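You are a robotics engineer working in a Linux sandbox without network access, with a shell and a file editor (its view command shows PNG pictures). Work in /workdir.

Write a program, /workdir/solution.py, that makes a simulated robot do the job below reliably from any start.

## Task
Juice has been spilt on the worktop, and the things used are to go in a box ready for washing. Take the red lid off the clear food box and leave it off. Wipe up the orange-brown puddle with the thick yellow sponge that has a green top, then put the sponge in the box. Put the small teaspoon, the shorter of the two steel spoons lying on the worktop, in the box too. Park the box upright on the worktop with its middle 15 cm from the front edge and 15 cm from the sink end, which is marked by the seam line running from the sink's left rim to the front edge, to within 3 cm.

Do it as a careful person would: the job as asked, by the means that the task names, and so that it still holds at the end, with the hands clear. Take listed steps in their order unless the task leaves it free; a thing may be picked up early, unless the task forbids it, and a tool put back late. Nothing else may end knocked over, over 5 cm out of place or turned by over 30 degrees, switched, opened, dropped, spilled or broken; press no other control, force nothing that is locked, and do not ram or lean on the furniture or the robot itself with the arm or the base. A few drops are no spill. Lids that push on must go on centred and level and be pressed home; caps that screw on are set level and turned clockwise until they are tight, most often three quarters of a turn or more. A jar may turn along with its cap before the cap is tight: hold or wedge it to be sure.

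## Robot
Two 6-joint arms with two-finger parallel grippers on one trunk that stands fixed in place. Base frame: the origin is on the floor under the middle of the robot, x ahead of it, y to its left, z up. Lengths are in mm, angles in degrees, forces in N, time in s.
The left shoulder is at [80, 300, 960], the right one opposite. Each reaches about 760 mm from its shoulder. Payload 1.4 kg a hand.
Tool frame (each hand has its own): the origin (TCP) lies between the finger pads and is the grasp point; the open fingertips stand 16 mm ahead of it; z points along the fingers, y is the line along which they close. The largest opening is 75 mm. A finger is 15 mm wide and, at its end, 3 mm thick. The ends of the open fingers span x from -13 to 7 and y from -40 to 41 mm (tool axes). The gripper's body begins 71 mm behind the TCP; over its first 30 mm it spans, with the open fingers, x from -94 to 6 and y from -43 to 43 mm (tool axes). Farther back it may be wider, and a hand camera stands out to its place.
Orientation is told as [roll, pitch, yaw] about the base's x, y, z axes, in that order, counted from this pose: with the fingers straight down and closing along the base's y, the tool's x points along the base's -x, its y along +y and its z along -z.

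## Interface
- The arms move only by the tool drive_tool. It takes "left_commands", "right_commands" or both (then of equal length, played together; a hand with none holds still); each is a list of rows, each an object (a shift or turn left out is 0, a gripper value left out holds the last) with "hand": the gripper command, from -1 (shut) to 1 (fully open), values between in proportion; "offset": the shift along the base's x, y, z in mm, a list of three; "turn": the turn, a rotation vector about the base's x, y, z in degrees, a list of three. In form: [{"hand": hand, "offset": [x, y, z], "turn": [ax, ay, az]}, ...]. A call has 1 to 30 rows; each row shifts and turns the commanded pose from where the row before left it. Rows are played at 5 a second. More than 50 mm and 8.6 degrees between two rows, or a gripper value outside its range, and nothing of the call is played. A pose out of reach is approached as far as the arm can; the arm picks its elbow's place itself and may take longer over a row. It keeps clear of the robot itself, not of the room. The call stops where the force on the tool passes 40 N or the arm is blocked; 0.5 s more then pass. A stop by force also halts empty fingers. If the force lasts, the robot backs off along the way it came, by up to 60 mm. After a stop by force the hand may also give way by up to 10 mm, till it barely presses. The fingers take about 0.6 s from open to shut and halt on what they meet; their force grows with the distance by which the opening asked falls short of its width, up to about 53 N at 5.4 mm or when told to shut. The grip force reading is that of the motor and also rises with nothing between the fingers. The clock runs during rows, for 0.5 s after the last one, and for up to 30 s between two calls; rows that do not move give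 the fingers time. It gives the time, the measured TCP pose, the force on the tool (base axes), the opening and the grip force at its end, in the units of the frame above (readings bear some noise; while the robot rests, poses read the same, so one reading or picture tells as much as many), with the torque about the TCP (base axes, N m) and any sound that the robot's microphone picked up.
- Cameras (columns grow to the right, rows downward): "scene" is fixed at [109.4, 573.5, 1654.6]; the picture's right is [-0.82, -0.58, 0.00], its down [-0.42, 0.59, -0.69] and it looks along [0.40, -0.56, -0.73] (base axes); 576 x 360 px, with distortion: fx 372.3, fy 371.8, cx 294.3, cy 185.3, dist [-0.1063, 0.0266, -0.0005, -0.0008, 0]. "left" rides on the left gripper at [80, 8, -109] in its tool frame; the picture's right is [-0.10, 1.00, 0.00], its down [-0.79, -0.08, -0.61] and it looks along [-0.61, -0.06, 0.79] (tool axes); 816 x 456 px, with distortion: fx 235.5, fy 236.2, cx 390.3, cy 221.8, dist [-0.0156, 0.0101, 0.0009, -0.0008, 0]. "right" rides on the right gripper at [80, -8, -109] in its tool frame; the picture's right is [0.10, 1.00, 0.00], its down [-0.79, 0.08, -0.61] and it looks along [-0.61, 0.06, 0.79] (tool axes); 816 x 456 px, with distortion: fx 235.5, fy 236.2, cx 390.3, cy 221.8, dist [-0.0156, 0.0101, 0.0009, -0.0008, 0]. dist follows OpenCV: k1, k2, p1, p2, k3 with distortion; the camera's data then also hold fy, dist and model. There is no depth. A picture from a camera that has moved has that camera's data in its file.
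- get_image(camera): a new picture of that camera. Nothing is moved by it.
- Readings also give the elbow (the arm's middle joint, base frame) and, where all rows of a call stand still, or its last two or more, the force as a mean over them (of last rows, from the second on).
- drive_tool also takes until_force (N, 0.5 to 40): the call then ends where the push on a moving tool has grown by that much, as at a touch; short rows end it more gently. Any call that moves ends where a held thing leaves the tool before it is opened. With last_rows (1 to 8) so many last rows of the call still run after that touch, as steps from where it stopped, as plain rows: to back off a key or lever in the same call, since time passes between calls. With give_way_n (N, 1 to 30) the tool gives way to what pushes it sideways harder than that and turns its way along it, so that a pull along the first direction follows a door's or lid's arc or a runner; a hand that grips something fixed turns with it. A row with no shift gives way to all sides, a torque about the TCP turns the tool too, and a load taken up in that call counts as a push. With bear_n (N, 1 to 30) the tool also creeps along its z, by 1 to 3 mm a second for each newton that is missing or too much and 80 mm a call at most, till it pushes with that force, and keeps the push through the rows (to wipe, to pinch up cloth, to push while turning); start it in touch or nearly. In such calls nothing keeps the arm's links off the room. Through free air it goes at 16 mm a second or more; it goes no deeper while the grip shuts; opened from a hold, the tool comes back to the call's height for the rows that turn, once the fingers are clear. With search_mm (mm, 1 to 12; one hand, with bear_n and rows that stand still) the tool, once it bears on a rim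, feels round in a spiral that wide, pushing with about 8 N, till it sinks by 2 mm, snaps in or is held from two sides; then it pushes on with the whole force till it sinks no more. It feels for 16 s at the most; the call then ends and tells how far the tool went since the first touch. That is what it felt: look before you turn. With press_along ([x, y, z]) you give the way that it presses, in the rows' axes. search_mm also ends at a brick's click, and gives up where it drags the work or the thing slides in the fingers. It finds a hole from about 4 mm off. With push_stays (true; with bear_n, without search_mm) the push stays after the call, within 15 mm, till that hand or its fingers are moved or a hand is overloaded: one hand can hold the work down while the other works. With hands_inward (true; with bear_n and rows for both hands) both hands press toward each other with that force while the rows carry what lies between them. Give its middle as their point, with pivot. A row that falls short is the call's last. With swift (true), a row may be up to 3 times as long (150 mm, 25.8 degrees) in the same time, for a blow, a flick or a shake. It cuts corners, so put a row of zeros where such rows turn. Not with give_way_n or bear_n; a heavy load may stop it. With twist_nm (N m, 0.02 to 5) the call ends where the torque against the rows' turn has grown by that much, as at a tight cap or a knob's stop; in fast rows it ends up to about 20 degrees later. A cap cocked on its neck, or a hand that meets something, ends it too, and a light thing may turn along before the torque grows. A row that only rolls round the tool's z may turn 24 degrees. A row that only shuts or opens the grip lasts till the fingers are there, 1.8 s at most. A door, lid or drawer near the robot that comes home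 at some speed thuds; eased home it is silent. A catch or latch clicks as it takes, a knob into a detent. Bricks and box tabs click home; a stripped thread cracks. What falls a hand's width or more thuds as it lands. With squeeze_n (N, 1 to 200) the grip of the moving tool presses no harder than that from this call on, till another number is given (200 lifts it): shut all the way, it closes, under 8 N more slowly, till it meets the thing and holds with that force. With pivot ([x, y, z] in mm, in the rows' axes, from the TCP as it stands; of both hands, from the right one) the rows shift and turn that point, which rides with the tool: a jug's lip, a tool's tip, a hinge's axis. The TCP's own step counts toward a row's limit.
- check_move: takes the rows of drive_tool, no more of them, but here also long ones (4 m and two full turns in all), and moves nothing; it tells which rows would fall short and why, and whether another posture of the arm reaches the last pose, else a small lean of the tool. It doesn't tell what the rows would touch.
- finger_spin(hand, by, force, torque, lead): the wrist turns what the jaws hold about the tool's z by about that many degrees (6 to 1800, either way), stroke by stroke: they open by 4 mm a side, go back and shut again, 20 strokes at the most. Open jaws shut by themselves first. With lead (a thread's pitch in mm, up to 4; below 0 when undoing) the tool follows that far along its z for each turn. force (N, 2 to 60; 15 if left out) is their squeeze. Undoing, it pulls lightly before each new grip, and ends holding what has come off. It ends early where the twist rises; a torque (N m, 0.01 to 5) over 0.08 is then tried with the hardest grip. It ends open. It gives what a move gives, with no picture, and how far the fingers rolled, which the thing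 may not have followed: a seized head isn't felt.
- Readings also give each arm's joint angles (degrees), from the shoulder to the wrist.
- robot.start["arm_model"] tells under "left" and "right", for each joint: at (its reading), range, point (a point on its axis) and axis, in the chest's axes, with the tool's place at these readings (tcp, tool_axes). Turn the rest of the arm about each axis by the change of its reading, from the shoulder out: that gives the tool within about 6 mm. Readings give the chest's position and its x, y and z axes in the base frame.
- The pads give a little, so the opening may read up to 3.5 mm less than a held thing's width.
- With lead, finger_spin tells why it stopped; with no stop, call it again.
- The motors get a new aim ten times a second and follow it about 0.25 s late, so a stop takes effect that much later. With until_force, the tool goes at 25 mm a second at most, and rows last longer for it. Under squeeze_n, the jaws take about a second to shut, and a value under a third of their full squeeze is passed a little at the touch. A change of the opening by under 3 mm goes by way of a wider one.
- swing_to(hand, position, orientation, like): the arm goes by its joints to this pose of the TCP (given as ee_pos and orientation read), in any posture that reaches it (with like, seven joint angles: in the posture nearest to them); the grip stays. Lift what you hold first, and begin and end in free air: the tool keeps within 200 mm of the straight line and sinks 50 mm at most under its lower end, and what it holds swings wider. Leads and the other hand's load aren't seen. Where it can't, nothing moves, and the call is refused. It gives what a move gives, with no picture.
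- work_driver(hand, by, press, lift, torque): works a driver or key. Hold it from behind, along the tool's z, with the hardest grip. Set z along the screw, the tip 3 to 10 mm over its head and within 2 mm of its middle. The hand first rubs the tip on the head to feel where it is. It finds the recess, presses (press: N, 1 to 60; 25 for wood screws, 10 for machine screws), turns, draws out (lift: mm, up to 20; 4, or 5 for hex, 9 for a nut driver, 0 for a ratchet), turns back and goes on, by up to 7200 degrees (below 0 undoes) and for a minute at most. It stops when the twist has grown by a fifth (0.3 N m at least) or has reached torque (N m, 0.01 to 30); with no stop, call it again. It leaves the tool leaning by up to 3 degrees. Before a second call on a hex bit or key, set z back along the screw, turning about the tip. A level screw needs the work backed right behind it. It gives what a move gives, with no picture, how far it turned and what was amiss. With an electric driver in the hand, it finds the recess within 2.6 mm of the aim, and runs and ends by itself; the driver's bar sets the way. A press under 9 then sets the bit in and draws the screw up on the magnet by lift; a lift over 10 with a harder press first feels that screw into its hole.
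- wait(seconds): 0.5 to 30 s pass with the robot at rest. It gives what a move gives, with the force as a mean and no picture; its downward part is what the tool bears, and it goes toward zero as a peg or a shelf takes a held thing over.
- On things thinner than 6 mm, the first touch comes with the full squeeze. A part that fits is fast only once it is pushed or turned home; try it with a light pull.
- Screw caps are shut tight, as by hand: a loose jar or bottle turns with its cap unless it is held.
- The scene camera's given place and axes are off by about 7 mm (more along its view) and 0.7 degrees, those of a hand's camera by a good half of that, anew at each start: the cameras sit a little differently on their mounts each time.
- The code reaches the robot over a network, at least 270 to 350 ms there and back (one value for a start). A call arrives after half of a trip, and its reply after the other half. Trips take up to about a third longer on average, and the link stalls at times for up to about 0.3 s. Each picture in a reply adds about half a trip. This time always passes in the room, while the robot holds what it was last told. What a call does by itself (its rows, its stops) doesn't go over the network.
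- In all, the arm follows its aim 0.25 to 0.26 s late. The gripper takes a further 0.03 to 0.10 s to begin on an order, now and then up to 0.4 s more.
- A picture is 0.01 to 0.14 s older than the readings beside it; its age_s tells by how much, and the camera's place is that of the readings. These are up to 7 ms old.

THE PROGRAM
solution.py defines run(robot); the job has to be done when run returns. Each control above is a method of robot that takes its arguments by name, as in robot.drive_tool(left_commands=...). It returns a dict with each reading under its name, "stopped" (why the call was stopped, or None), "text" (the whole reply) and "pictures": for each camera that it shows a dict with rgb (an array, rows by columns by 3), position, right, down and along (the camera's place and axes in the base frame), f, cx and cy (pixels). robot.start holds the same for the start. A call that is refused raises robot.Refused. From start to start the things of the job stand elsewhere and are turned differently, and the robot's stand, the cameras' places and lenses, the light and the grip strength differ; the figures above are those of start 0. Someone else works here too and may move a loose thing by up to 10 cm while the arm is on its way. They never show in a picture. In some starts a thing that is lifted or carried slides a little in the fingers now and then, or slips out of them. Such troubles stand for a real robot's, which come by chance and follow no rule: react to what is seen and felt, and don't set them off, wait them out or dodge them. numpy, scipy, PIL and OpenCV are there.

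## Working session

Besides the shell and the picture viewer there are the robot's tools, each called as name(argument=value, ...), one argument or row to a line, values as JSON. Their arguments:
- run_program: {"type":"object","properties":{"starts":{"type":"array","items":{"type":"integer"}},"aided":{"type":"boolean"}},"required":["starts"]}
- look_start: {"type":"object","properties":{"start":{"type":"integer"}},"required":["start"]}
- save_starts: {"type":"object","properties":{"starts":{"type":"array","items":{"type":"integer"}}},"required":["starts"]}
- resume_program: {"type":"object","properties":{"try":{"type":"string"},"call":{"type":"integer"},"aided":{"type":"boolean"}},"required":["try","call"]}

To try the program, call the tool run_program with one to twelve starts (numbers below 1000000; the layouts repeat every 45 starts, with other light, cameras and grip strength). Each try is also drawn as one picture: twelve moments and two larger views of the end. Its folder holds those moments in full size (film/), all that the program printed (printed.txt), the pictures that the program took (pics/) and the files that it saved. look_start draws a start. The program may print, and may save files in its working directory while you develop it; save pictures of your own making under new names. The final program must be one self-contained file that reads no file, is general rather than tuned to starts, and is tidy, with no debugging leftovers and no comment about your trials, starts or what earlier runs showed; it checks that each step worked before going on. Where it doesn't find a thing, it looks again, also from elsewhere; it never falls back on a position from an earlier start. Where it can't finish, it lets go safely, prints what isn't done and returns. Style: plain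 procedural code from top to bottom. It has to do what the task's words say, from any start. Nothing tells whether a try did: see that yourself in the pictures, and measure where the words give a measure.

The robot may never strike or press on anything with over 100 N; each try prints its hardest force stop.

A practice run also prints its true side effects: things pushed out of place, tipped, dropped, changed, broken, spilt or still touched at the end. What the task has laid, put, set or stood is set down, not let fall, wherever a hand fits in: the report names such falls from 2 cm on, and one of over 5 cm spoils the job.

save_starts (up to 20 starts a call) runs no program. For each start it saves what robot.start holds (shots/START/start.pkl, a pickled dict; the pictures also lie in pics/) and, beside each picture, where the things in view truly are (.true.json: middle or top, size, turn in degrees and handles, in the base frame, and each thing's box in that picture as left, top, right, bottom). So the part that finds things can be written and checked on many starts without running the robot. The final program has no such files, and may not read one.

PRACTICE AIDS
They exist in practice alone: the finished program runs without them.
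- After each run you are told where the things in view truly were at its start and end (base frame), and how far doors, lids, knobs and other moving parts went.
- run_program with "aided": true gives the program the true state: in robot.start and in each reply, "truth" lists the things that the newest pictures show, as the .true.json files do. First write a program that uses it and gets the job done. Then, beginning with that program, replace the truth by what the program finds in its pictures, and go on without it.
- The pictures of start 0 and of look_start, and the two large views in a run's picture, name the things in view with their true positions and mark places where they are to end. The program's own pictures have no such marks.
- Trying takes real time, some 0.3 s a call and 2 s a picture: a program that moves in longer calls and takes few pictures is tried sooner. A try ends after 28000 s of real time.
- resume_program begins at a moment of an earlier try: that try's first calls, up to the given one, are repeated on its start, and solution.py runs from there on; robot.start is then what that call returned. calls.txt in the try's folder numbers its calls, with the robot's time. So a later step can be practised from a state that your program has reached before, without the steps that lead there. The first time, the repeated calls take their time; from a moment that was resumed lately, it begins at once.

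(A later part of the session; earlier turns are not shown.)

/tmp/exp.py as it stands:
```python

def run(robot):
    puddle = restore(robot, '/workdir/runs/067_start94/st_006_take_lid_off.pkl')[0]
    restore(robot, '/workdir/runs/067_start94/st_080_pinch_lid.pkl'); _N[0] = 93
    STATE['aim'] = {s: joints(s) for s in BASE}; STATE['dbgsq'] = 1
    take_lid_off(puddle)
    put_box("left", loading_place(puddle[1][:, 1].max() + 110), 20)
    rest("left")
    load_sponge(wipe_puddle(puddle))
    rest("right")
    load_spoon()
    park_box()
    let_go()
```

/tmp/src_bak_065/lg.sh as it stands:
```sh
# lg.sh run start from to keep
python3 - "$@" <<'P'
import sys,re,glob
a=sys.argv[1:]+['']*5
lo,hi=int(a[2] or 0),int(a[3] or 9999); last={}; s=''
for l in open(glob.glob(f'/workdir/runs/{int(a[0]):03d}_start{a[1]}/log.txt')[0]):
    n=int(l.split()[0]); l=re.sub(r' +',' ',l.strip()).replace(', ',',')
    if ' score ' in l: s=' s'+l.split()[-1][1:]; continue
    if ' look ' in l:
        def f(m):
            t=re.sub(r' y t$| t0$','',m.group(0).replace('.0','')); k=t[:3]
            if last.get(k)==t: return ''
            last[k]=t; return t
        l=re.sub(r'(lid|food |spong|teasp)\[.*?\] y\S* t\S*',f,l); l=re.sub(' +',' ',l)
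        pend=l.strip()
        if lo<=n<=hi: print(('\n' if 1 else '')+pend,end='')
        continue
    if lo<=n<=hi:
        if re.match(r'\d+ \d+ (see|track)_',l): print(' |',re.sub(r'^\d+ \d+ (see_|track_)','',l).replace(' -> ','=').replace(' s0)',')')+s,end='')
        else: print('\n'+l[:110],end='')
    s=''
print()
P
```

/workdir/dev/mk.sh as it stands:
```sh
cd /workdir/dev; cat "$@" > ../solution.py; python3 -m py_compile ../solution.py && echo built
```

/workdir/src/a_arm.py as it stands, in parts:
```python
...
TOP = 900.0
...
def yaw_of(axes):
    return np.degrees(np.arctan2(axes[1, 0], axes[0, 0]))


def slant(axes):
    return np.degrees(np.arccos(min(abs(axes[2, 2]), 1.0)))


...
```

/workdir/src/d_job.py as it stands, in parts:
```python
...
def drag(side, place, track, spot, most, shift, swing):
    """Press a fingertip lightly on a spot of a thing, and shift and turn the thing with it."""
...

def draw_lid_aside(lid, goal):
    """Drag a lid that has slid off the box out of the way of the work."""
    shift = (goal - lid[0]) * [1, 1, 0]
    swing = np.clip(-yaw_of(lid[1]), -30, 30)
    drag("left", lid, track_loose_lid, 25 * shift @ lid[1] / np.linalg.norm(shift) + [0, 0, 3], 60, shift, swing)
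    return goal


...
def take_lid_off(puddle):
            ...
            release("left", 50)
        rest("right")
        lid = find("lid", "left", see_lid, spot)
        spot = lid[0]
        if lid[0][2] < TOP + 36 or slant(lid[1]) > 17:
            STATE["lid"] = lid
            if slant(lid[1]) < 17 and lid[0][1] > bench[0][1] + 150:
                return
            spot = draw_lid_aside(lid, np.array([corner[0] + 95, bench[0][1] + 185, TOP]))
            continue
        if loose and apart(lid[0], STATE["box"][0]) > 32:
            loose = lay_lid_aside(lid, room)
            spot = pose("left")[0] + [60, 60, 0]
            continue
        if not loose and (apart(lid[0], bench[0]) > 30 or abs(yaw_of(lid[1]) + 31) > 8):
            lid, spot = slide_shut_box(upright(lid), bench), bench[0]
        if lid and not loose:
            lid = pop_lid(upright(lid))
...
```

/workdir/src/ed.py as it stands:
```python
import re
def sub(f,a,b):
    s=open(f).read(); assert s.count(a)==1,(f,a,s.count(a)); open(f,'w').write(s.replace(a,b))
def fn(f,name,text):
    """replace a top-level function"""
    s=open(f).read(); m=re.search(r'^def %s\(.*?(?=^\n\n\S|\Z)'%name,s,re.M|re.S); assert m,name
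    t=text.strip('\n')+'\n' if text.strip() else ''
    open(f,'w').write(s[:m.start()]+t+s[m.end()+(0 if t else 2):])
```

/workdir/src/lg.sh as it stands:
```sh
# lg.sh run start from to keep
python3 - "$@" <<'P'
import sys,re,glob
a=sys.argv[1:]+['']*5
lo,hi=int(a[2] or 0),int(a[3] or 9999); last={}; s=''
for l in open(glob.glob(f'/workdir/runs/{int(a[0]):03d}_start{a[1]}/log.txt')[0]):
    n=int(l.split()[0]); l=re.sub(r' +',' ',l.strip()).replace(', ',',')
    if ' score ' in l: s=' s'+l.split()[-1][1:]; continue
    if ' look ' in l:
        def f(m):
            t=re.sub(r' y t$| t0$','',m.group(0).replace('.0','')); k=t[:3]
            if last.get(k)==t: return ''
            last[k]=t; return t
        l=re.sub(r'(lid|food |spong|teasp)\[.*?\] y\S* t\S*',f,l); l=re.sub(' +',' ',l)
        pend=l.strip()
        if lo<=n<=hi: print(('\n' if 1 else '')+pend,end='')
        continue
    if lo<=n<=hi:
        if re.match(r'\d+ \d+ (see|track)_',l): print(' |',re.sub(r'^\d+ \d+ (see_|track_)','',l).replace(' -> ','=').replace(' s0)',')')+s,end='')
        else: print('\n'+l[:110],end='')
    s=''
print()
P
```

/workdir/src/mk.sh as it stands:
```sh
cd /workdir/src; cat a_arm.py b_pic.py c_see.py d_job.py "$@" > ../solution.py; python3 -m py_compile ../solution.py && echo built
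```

```bash
cd /workdir/src; sh lg.sh 69 94 | cut -c1-170 | head -90
```

```text
93 156 > take_lid_off([[496,-47,900],arr(2593,3)])
96 163 look left [399,521,1043] lid[453,196,944] y-65 t25 food [498,95,930] y-34 spong[632,-53,916] teasp[545,252,907] y81 | room_for_lid=([452,598,913] y0) s8.86
99 168 look left [481,131,1057] | lid=None s.00
101 171 look left [437,225,1113] | lid=None s.00
102 171 look scene | lid=([445,188,942] y-65 s24) s.00
104 177 look left [352,173,1093] | lid=([457,196,946] y-67 s26) s.00
104 177 > draw_lid_aside(([457,196,946] y-67 s26),[432,285,900])
104 177 > drag(left,([457,196,946] y-67 s26),track_loose_lid,[-22,2,14],60,[-25,89,0],30.00)
106 182 look left [395,232,1026] | lid=([457,198,947] y-65 s25) s.00
109 186 look left [439,224,980] | lid=([457,196,947] y-64 s25) s.98
112 193 draw_lid_aside -> [432,285,900]
116 199 look left [421,283,1032] lid[451,199,943] y-70 t24 | lid=([452,197,944] y-70 s23) s.00
116 199 > draw_lid_aside(([452,197,944] y-70 s23),[432,285,900])
116 199 > drag(left,([452,197,944] y-70 s23),track_loose_lid,[-23,2,13],60,[-20,88,0],30.00)
118 204 look left [395,232,1029] | lid=([455,199,946] y-69 s24) s.00
120 207 look left [437,227,981] | lid=([454,198,946] y-69 s24) s.98
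123 214 draw_lid_aside -> [432,285,900]
127 220 look left [421,286,1029] lid[450,199,943] y-73 t24 | lid=([450,198,944] y-73 s23) s.00
127 220 > draw_lid_aside(([450,198,944] y-73 s23),[432,285,900])
127 220 > drag(left,([450,198,944] y-73 s23),track_loose_lid,[-23,2,13],60,[-18,87,0],30.00)
129 226 look left [394,233,1029] | lid=([453,199,946] y-73 s24) s.00
131 228 look left [436,228,980] | lid=([454,200,946] y-73 s24) s.00
134 235 draw_lid_aside -> [432,285,900]
138 242 look left [423,285,1032] lid[448,200,942] y-77 t24 | lid=([449,199,944] y-77 s24) s.00
138 242 > draw_lid_aside(([449,199,944] y-77 s24),[432,285,900])
138 242 > drag(left,([449,199,944] y-77 s24),track_loose_lid,[-23,1,13],60,[-17,86,0],30.00)
140 247 look left [395,234,1029] | lid=([452,202,945] y-76 s24) s.00
143 250 look left [435,228,977] | lid=([452,202,945] y-76 s24) s.98
146 257 draw_lid_aside -> [432,285,900]
150 264 look left [420,284,1032] lid[450,201,942] y-78 t24 | lid=([451,199,943] y-78 s23) s.00
150 264 > draw_lid_aside(([451,199,943] y-78 s23),[432,285,900])
150 264 > drag(left,([451,199,943] y-78 s23),track_loose_lid,[-23,0,13],60,[-19,86,0],30.00)
152 269 look left [396,234,1029] | lid=([454,203,945] y-78 s24) s.00
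155 272 look left [437,232,978] | lid=([454,203,945] y-78 s24) s.99
158 280 draw_lid_aside -> [432,285,900]
162 286 look left [424,287,1031] lid[452,202,942] y-79 t24 | lid=([453,201,943] y-79 s24) s.00
162 286 > draw_lid_aside(([453,201,943] y-79 s24),[432,285,900])
162 286 > drag(left,([453,201,943] y-79 s24),track_loose_lid,[-23,-1,13],60,[-21,84,0],30.00)
164 292 look left [399,235,1029] | lid=([456,202,945] y-78 s24) s.00
167 295 look left [438,230,980] | lid=([455,203,945] y-78 s24) s.99
170 302 draw_lid_aside -> [432,285,900]
174 309 look left [423,286,1030] lid[453,204,942] y-80 t24 food [499,95,930] y-34 | lid=([454,202,943] y-80 s23) s.00
174 309 > draw_lid_aside(([454,202,943] y-80 s23),[432,285,900])
174 309 > drag(left,([454,202,943] y-80 s23),track_loose_lid,[-23,-2,13],60,[-22,83,0],30.00)
176 314 look left [399,235,1026] | lid=([457,206,945] y-79 s24) s.00
179 318 look left [440,233,981] | lid=([457,205,945] y-80 s24) s.98
182 324 draw_lid_aside -> [432,285,900]
186 331 look left [422,286,1030] lid[455,205,942] y-81 t24 | lid=([455,204,943] y-81 s24) s.00
186 331 > draw_lid_aside(([455,204,943] y-81 s24),[432,285,900])
186 331 > drag(left,([455,204,943] y-81 s24),track_loose_lid,[-23,-3,13],60,[-23,81,0],30.00)
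188 336 look left [396,235,1028] | lid=([459,207,945] y-80 s24) s.00
191 340 look left [438,233,973] | lid=([458,206,944] y-81 s24) s.98
194 347 draw_lid_aside -> [432,285,900]
198 353 look left [424,287,1033] lid[456,205,942] y-82 t24 | lid=([458,204,943] y-82 s24) s.99
198 353 > draw_lid_aside(([458,204,943] y-82 s24),[432,285,900])
198 353 > drag(left,([458,204,943] y-82 s24),track_loose_lid,[-23,-4,13],60,[-26,81,0],30.00)
200 358 look left [401,236,1027] | lid=([460,207,944] y-81 s24) s.00
203 362 look left [443,234,980] | lid=([460,208,945] y-80 s24) s.99
206 369 draw_lid_aside -> [432,285,900]
```

```bash
cd /workdir/src; python3 - <<'E'
from ed import *
fn('d_job.py','draw_lid_aside','''
def draw_lid_aside(lid, goal):
    """Drag a lid that has slid off the box out of the way of the work."""
    shift = np.r_[(goal - lid[0])[:2], -80 * np.sin(np.radians(slant(lid[1])))]
    touch = np.r_[15 * (shift @ lid[1])[:2] / np.linalg.norm(shift), 0]
    drag("left", lid, track_loose_lid, touch, 60, shift, np.clip(-yaw_of(lid[1]), -30, 30))
''')
sub('d_job.py','''            spot = draw_lid_aside(lid, np.array([corner[0] + 95, bench[0][1] + 185, TOP]))
''','''            spot = np.array([corner[0] + 95, bench[0][1] + 185, TOP])
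            draw_lid_aside(lid, spot)
''')
E
sh mk.sh z_dbg.py /tmp/exp.py
```

```text
built
```

resume_program(
  try="067_start94",
  call=93,
  aided=true,
)

```text
start 94: the program crashed; ended at 368 s after 112 calls; force stops 0; side effects: sponge was laid on the spill, not wiped over it; picture: runs/070_start94/film.png
truly, at the start (base frame, mm): food box middle [570.0, 100.0, 930.0], turned 0.0 degrees; sponge middle [632.0, -53.0, 916.0]; teaspoon middle [545.0, 252.0, 907.0], turned 81.0 degrees; worktop top [710.0, 570.0, 900.0], turned -90.0 degrees; scouring pad middle [480.0, 450.0, 905.0]; top kitchen drawer middle [572.0, 135.0, 777.0], slid to 0.0 (shut 0.0, open 475.0); lid middle [570.0, 100.0, 959.0], turned 0.0 degrees; second kitchen drawer middle [572.0, 135.0, 634.0], slid to 0.0 (shut 0.0, open 475.0)
truly, at the end (base frame, mm): food box middle [497.0, 96.0, 930.0], turned -40.0 degrees; sponge middle [632.0, -53.0, 916.0]; teaspoon middle [545.0, 252.0, 907.0], turned 81.0 degrees; worktop top [710.0, 570.0, 900.0], turned -90.0 degrees; lid middle [468.0, 242.0, 943.0], turned -83.0 degrees; scouring pad middle [480.0, 450.0, 905.0]; top kitchen drawer middle [572.0, 135.0, 777.0], slid to 0.0 (shut 0.0, open 475.0); plain spoon middle [706.0, 492.0, 905.0], turned -2.0 degrees; second kitchen drawer middle [572.0, 135.0, 634.0], slid to 0.0 (shut 0.0, open 475.0)
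truly, parts that move: top kitchen drawer slides from 0 (shut) to 475 (open) mm: 0 at the start, 0 to 0 on the way, 0 at the end; second kitchen drawer slides from 0 (shut) to 475 (open) mm: 0 at the start, 0 to 0 on the way, 0 at the end
Traceback (most recent call last):
  File "solution.py", line 1440, in run
    take_lid_off(puddle)
    ~~~~~~~~~~~~^^^^^^^^
  File "solution.py", line 1384, in g
    try: r = f(*a, **k)
             ~^^^^^^^^^
  File "solution.py", line 1057, in take_lid_off
    raise RuntimeError("the lid did not come off")
RuntimeError: the lid did not come off
```

```bash
cd /workdir/src; sh lg.sh 70 94 | cut -c1-170 | head -90
```

```text
93 156 > take_lid_off([[496,-47,900],arr(2593,3)])
96 163 look left [399,521,1043] lid[453,196,944] y-65 t25 food [498,95,930] y-34 spong[632,-53,916] teasp[545,252,907] y81 | room_for_lid=([452,598,913] y0) s8.86
99 168 look left [482,132,1057] | lid=None s.00
101 171 look left [438,225,1113] | lid=None s.00
102 171 look scene | lid=([443,186,942] y-65 s24) s.00
104 177 look left [350,171,1093] | lid=([456,195,946] y-66 s25) s.00
104 177 > draw_lid_aside(([456,195,946] y-66 s25),[432,285,900])
104 177 > drag(left,([456,195,946] y-66 s25),track_loose_lid,[-15,2,0],60,[-24,90,-34],30.00)
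106 182 look left [399,220,1018] | lid=([457,198,947] y-65 s25) s.00
109 186 look left [443,213,972] | lid=([457,196,946] y-64 s25) s.00
116 200 look left [421,284,1032] lid[443,222,940] y-75 t22 food [500,95,930] y-36 | lid=([444,220,941] y-75 s22) s.00
116 200 > draw_lid_aside(([444,220,941] y-75 s22),[432,285,900])
116 200 > drag(left,([444,220,941] y-75 s22),track_loose_lid,[-15,1,0],60,[-12,65,-30],30.00)
118 205 look left [390,242,1019] | lid=([447,224,943] y-75 s23) s.00
120 207 look left [433,240,970] | lid=([446,224,943] y-74 s22) s.98
127 221 look left [423,286,1031] lid[450,223,940] y-79 t22 | lid=([451,222,941] y-79 s22) s.00
127 221 > draw_lid_aside(([451,222,941] y-79 s22),[432,285,900])
127 221 > drag(left,([451,222,941] y-79 s22),track_loose_lid,[-15,-1,0],60,[-19,63,-30],30.00)
129 226 look left [396,241,1020] | lid=([454,226,943] y-79 s23) s.99
131 229 look left [439,240,969] | lid=([454,226,942] y-78 s23) s.98
138 242 look left [422,286,1032] lid[458,222,940] y-83 t23 food [500,94,930] y-36 | lid=([459,220,941] y-83 s23) s.00
138 242 > draw_lid_aside(([459,220,941] y-83 s23),[432,285,900])
138 242 > drag(left,([459,220,941] y-83 s23),track_loose_lid,[-15,-4,0],60,[-27,65,-31],30.00)
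140 248 look left [403,240,1020] | lid=([462,224,943] y-82 s23) s.99
142 250 look left [445,238,969] | lid=([461,225,943] y-83 s23) s.99
149 263 look left [420,284,1030] lid[462,216,941] y-89 t23 food [501,94,930] y-37 | lid=([463,214,942] y-89 s23) s.00
149 263 > draw_lid_aside(([463,214,942] y-89 s23),[432,285,900])
149 263 > drag(left,([463,214,942] y-89 s23),track_loose_lid,[-14,-5,0],60,[-31,71,-31],30.00)
151 268 look left [407,237,1019] | lid=([467,218,943] y-88 s23) s.96
154 272 look left [452,232,972] | lid=([466,217,944] y-89 s23) s.97
161 285 look left [424,287,1032] lid[465,210,942] y-88 t23 | lid=([466,209,943] y-88 s23) s.00
161 285 > draw_lid_aside(([466,209,943] y-88 s23),[432,285,900])
161 285 > drag(left,([466,209,943] y-88 s23),track_loose_lid,[-14,-5,0],60,[-34,76,-32],30.00)
163 290 look left [411,231,1018] | lid=([469,211,944] y-87 s23) s.96
166 294 look left [454,225,969] | lid=([469,213,944] y-88 s24) s.99
173 308 look left [421,284,1034] lid[466,235,943] y-82 t25 food [501,93,930] y-37 | lid=([467,234,944] y-82 s25) s.00
173 308 > draw_lid_aside(([467,234,944] y-82 s25),[432,285,900])
173 308 > drag(left,([467,234,944] y-82 s25),track_loose_lid,[-14,-6,0],60,[-35,51,-34],30.00)
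175 313 look left [408,249,1022] | lid=([470,238,945] y-81 s25) s.97
178 317 look left [451,251,969] | lid=([469,238,945] y-82 s25) s.98
185 330 look left [422,287,1032] lid[466,239,943] y-81 t25 food [500,94,930] y-38 | lid=([467,238,943] y-82 s25) s.99
185 330 > draw_lid_aside(([467,238,943] y-82 s25),[432,285,900])
185 330 > drag(left,([467,238,943] y-82 s25),track_loose_lid,[-13,-6,0],60,[-35,47,-34],30.00)
187 335 look left [409,256,1020] | lid=([471,241,945] y-81 s25) s.97
190 338 look left [452,251,971] | lid=([470,240,946] y-81 s25) s.97
197 352 look left [423,286,1033] lid[468,240,943] y-83 t25 food [499,94,930] y-39 | lid=([470,240,944] y-83 s25) s.99
197 352 > draw_lid_aside(([470,240,944] y-83 s25),[432,285,900])
197 352 > drag(left,([470,240,944] y-83 s25),track_loose_lid,[-13,-7,0],60,[-38,45,-34],30.00)
199 357 look left [411,258,1019] | lid=([473,242,945] y-82 s25) s.97
202 360 look left [455,253,974] | lid=([472,243,945] y-82 s25) s.97
```

```bash
cd /workdir/src; cat mk.sh; wc -l a_arm.py b_pic.py c_see.py d_job.py z_dbg.py; cat a_arm.py
```

```text
cd /workdir/src; cat a_arm.py b_pic.py c_see.py d_job.py "$@" > ../solution.py; python3 -m py_compile ../solution.py && echo built
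  242 a_arm.py
  295 b_pic.py
  262 c_see.py
  562 d_job.py
   73 z_dbg.py
 1434 total
"""Open the food box, wipe up the juice, put the sponge and the teaspoon in the box and park it.

The arms are soft and their readings are a little off, so each hand is guided by its own camera.
A thing's place is a pair (middle, axes); its x axis runs along its long side.
"""
import re

import cv2
import numpy as np
from scipy.ndimage import map_coordinates
from scipy.optimize import least_squares
from scipy.spatial.transform import Rotation

TOP = 900.0
CLEAR = TOP + 130
UP = np.array([0.0, 0.0, 1.0])
STATE = {"aim": {}, "lens": {}, "mount": {}, "twist": {}, "held": {}, "sounds": []}


# ---------------------------------------------------------------- geometry

def turn(axis, degrees):
    return Rotation.from_rotvec(np.asarray(axis, float) * degrees, degrees=True).as_matrix()


def heading(degrees):
    return np.array([np.cos(np.radians(degrees)), np.sin(np.radians(degrees)), 0.0])


def yaw_of(axes):
    return np.degrees(np.arctan2(axes[1, 0], axes[0, 0]))


def slant(axes):
    return np.degrees(np.arccos(min(abs(axes[2, 2]), 1.0)))


def half_turn(degrees):
    """The same line's angle between -90 and 90 degrees."""
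    return (degrees + 90) % 180 - 90


def apart(a, b):
    return np.hypot(*(np.asarray(a)[:2] - np.asarray(b)[:2]))


def upright(place):
    return place[0], turn(UP, yaw_of(place[1]))


def holding(place, hold, offset=(0, 0, 0)):
    """The hand's pose for a hold that is given in a thing's own axes."""
    return place[0] + place[1] @ np.add(hold[0], offset), place[1] @ hold[1]


# ---------------------------------------------------------------- the arms

DOWN_POSE = np.diag([-1.0, 1.0, -1.0])
BASE = {"left": np.array([60.0, 300.0, 960.0]), "right": np.array([60.0, -300.0, 960.0])}
WRIST = np.array([-44.0, 0.0, -166.5])
SHOULDER, UPPER_ARM, FOREARM, WRIST_LINK, ELBOW_BEND = 20.0, 264.0, 252.2, 74.0, 13.8
STRETCH = 515.0
LOWEST, HIGHEST = np.array([-140, -80, 21, -86, -85, -116]), np.array([140, 116, 172, 86, 85, 116])
STICTION = np.array([0.18, 0.62, 0.5, 0.3, 0.37, 0.32])
STIFFNESS = np.array([80.0, 80.0, 80.0, 11.0, 11.0, 11.0])


def hand_axes(azimuth, tilt, roll=0.0):
    """Fingers tilted from straight down toward the azimuth; with no roll the camera is underneath."""
    return turn(UP, azimuth) @ turn([0, 1, 0], -tilt) @ DOWN_POSE @ turn(UP, roll)


def bearing(side, p):
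    x, y = np.asarray(p)[:2] - BASE[side][:2]
    return np.degrees(np.arctan2(y, x))


def inverse(side, p, axes):
    """The joint angles for a pose; beyond its reach, the hand stays short at the same height."""
    wrist = np.asarray(p) + axes @ WRIST - BASE[side]
    azimuth = np.degrees(np.arctan2(wrist[1], wrist[0]))
    out, along = heading(azimuth), axes[:, 2]
    yaw = np.degrees(np.arcsin(np.clip(along @ np.cross(UP, out), -1, 1)))
    pitch = np.arctan2(along @ out, along[2]) % (2 * np.pi)
    h = wrist[2] - WRIST_LINK * np.cos(pitch)
    r = min(wrist @ out - SHOULDER - WRIST_LINK * np.sin(pitch), np.sqrt(max(STRETCH ** 2 - h * h, 0)))
    bend = np.arccos(np.clip((r * r + h * h - UPPER_ARM ** 2 - FOREARM ** 2) / (2 * UPPER_ARM * FOREARM), -1, 1))
    lift = np.degrees(np.arctan2(r, h) - np.arctan2(FOREARM * np.sin(bend), UPPER_ARM + FOREARM * np.cos(bend)))
    elbow = np.degrees(bend) + ELBOW_BEND
    x0 = out * np.cos(pitch) - UP * np.sin(pitch)
    roll = np.degrees(np.arctan2(axes[:, 0] @ np.cross(along, x0), axes[:, 0] @ x0))
    return np.array([azimuth, lift, elbow, np.degrees(pitch) - lift - elbow, yaw, roll])


def forward(side, q):
    out = heading(q[0])
    lift, fore, pitch, yaw, roll = np.radians([q[1], q[1] + q[2] - ELBOW_BEND, q[1] + q[2] + q[3], q[4], q[5]])
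    links, angles = np.array([UPPER_ARM, FOREARM, WRIST_LINK]), np.array([lift, fore, pitch])
    wrist = BASE[side] + out * (SHOULDER + links @ np.sin(angles)) + UP * (links @ np.cos(angles))
    along = np.cos(yaw) * (out * np.sin(pitch) + UP * np.cos(pitch)) + np.cross(UP, out) * np.sin(yaw)
    x0 = out * np.cos(pitch) - UP * np.sin(pitch)
    x = x0 * np.cos(roll) + np.cross(along, x0) * np.sin(roll)
    axes = np.column_stack([x, np.cross(along, x), along])
    return wrist - axes @ WRIST, axes


def read_pose(side):
    axes = Rotation.from_euler("xyz", STATE["reply"][side + "_orientation"], degrees=True).as_matrix() @ DOWN_POSE
    return np.array(STATE["reply"][side + "_ee_pos"], float), axes


def pose(side):
    """The hand's pose, with the twist that its camera has shown between reading and room."""
    p, axes = read_pose(side)
    return p, STATE["twist"][side] @ axes


def solve(side, p, axes):
    return inverse(side, p, STATE["twist"][side].T @ axes)


def reachable(side, p, axes, bend=14):
    q = solve(side, p, axes)
    return np.all(q > LOWEST + [2, 2, bend, 2, 2, 2]) and np.all(q < HIGHEST - 2)


def joints(side):
    return inverse(side, *read_pose(side))


def opening(side):
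    return STATE["reply"][side + "_opening"]


def squeezing(side):
    return STATE["reply"][side + "_gripper_force"] > 2


def play(rows, **options):
    """Play rows of one hand or of both; a stop leaves the motors aiming at where the arms stand."""
    for first in range(0, max(map(len, rows.values())), 30):
        commands = {side + "_commands": rows[side][first:first + 30] for side in rows}
        reply = STATE["reply"] = STATE["robot"].drive_tool(**commands, **options)
        STATE["sounds"] += re.findall(r"\w+", " ".join(re.findall(r"^heard(.*)", reply["text"], re.M)))
        if reply["stopped"]:
            STATE["aim"].update({side: joints(side) for side in BASE})
            return False
    return True


def rows_between(side, start, end, count):
    poses = [forward(side, q) for q in np.linspace(start, end, count + 1)]
    return [{"offset": (p1 - p0).tolist(), "turn": Rotation.from_matrix(r1 @ r0.T).as_rotvec(degrees=True).tolist()}
            for (p0, r0), (p1, r1) in zip(poses, poses[1:])]


def steer(paths, step, width=None):
    """Take the motors' aim of each hand through its list of joint angles, by about step mm a row."""
    rows = {side: [] for side in paths}
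    for targets in zip(*paths.values()):
        legs = {side: (STATE["aim"][side], np.clip(q, LOWEST, HIGHEST)) for side, q in zip(paths, targets)}
        pace = max(max(np.linalg.norm(row["offset"]) / step, np.linalg.norm(row["turn"]) / min(7.5, step / 2))
                   for side in legs for row in rows_between(side, *legs[side], 12))
        for side in legs:
            rows[side] += rows_between(side, *legs[side], int(12 * pace) + 1)
            STATE["aim"][side] = legs[side][1]
    if width is not None:
        for side in rows:
            rows[side][0]["hand"] = width / 37.5 - 1
    return play(rows)


def loaded(side, q, force):
    """The aim at which the soft arm, standing at q, pushes with this force."""
    levers = np.array([forward(side, q + d)[0] - forward(side, q)[0] for d in 0.01 * np.eye(6)]) / np.radians(10)
    return q + np.degrees(levers @ np.asarray(force, float) / STIFFNESS)


def aims(side, poses, force=(0, 0, 0)):
    """Joint aims that lead through the poses, each beyond its pose by the friction of the joints."""
    last, targets = joints(side), []
    lead = np.clip(STATE["aim"][side] - loaded(side, last, force), -STICTION, STICTION)
    for p, axes in poses:
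        goal = solve(side, p, axes)
        lead = np.where(np.abs(goal - last) > 0.08, np.sign(goal - last) * STICTION, lead)
        targets.append(loaded(side, goal, force) + lead)
        last = goal
    return targets


def trace(side, poses, step=14.0, force=(0, 0, 0), width=None):
    """Go through the poses; a stop for a lost load is passed over while the fingers still press on it."""
    for attempt in range(3):
        if steer({side: aims(side, poses, force)}, step, width):
            return True
        if "left the tool" not in STATE["reply"]["text"] or opening(side) < 2.5 or not squeezing(side):
            break
        poses = poses[np.argmin([np.linalg.norm(p - pose(side)[0]) for p, _ in poses]):]
    return False


def push(side, q, force):
    return steer({side: [loaded(side, q, force)]}, 15.0)


def move(side, p, axes, step=35.0, tries=1, width=None):
    """Go to a pose in free air, and learn from where the arm comes to rest."""
    for attempt in range(tries):
        if attempt and np.linalg.norm(pose(side)[0] - p) < 1.5:
            break
        if not trace(side, [(p, axes)], step, width=width):
            return False
        STATE["aim"][side] = joints(side) + np.clip(STATE["aim"][side] - joints(side), -1.1 * STICTION, 1.1 * STICTION)
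    return True


def eased(side, p, axes):
    """The pose with the fingers tilted outward by as much as brings it within reach."""
    tilted = [turn(np.cross(UP, heading(bearing(side, p))), -lean) @ axes for lean in range(0, 31, 5)]
    return p, next((hand for hand in tilted if reachable(side, p, hand)), axes)


def travel(side, p, axes, width=None, height=CLEAR):
    """Go to a pose by way of a height at which the hand clears what stands on the worktop."""
    here, hand = pose(side)
    if here[2] < height - 15 and not move(side, *eased(side, np.r_[here[:2], height], hand)):
        return False
    if p[2] < height - 15 and not trace(side, [eased(side, np.r_[p[:2], height], axes)], 45.0, width=width):
        return False
    return move(side, *eased(side, p, axes), 45.0, width=width)


def rest(side):
    azimuth = 18 if side == "left" else -12
    travel(side, BASE[side] + 350 * heading(azimuth) + 130 * UP, hand_axes(azimuth, 28))


def grip(side, width, squeeze=200):
    for attempt in range(3):
        if play({side: [{"hand": width / 37.5 - 1}, {}]}, squeeze_n=squeeze):
            break
    return opening(side)
```

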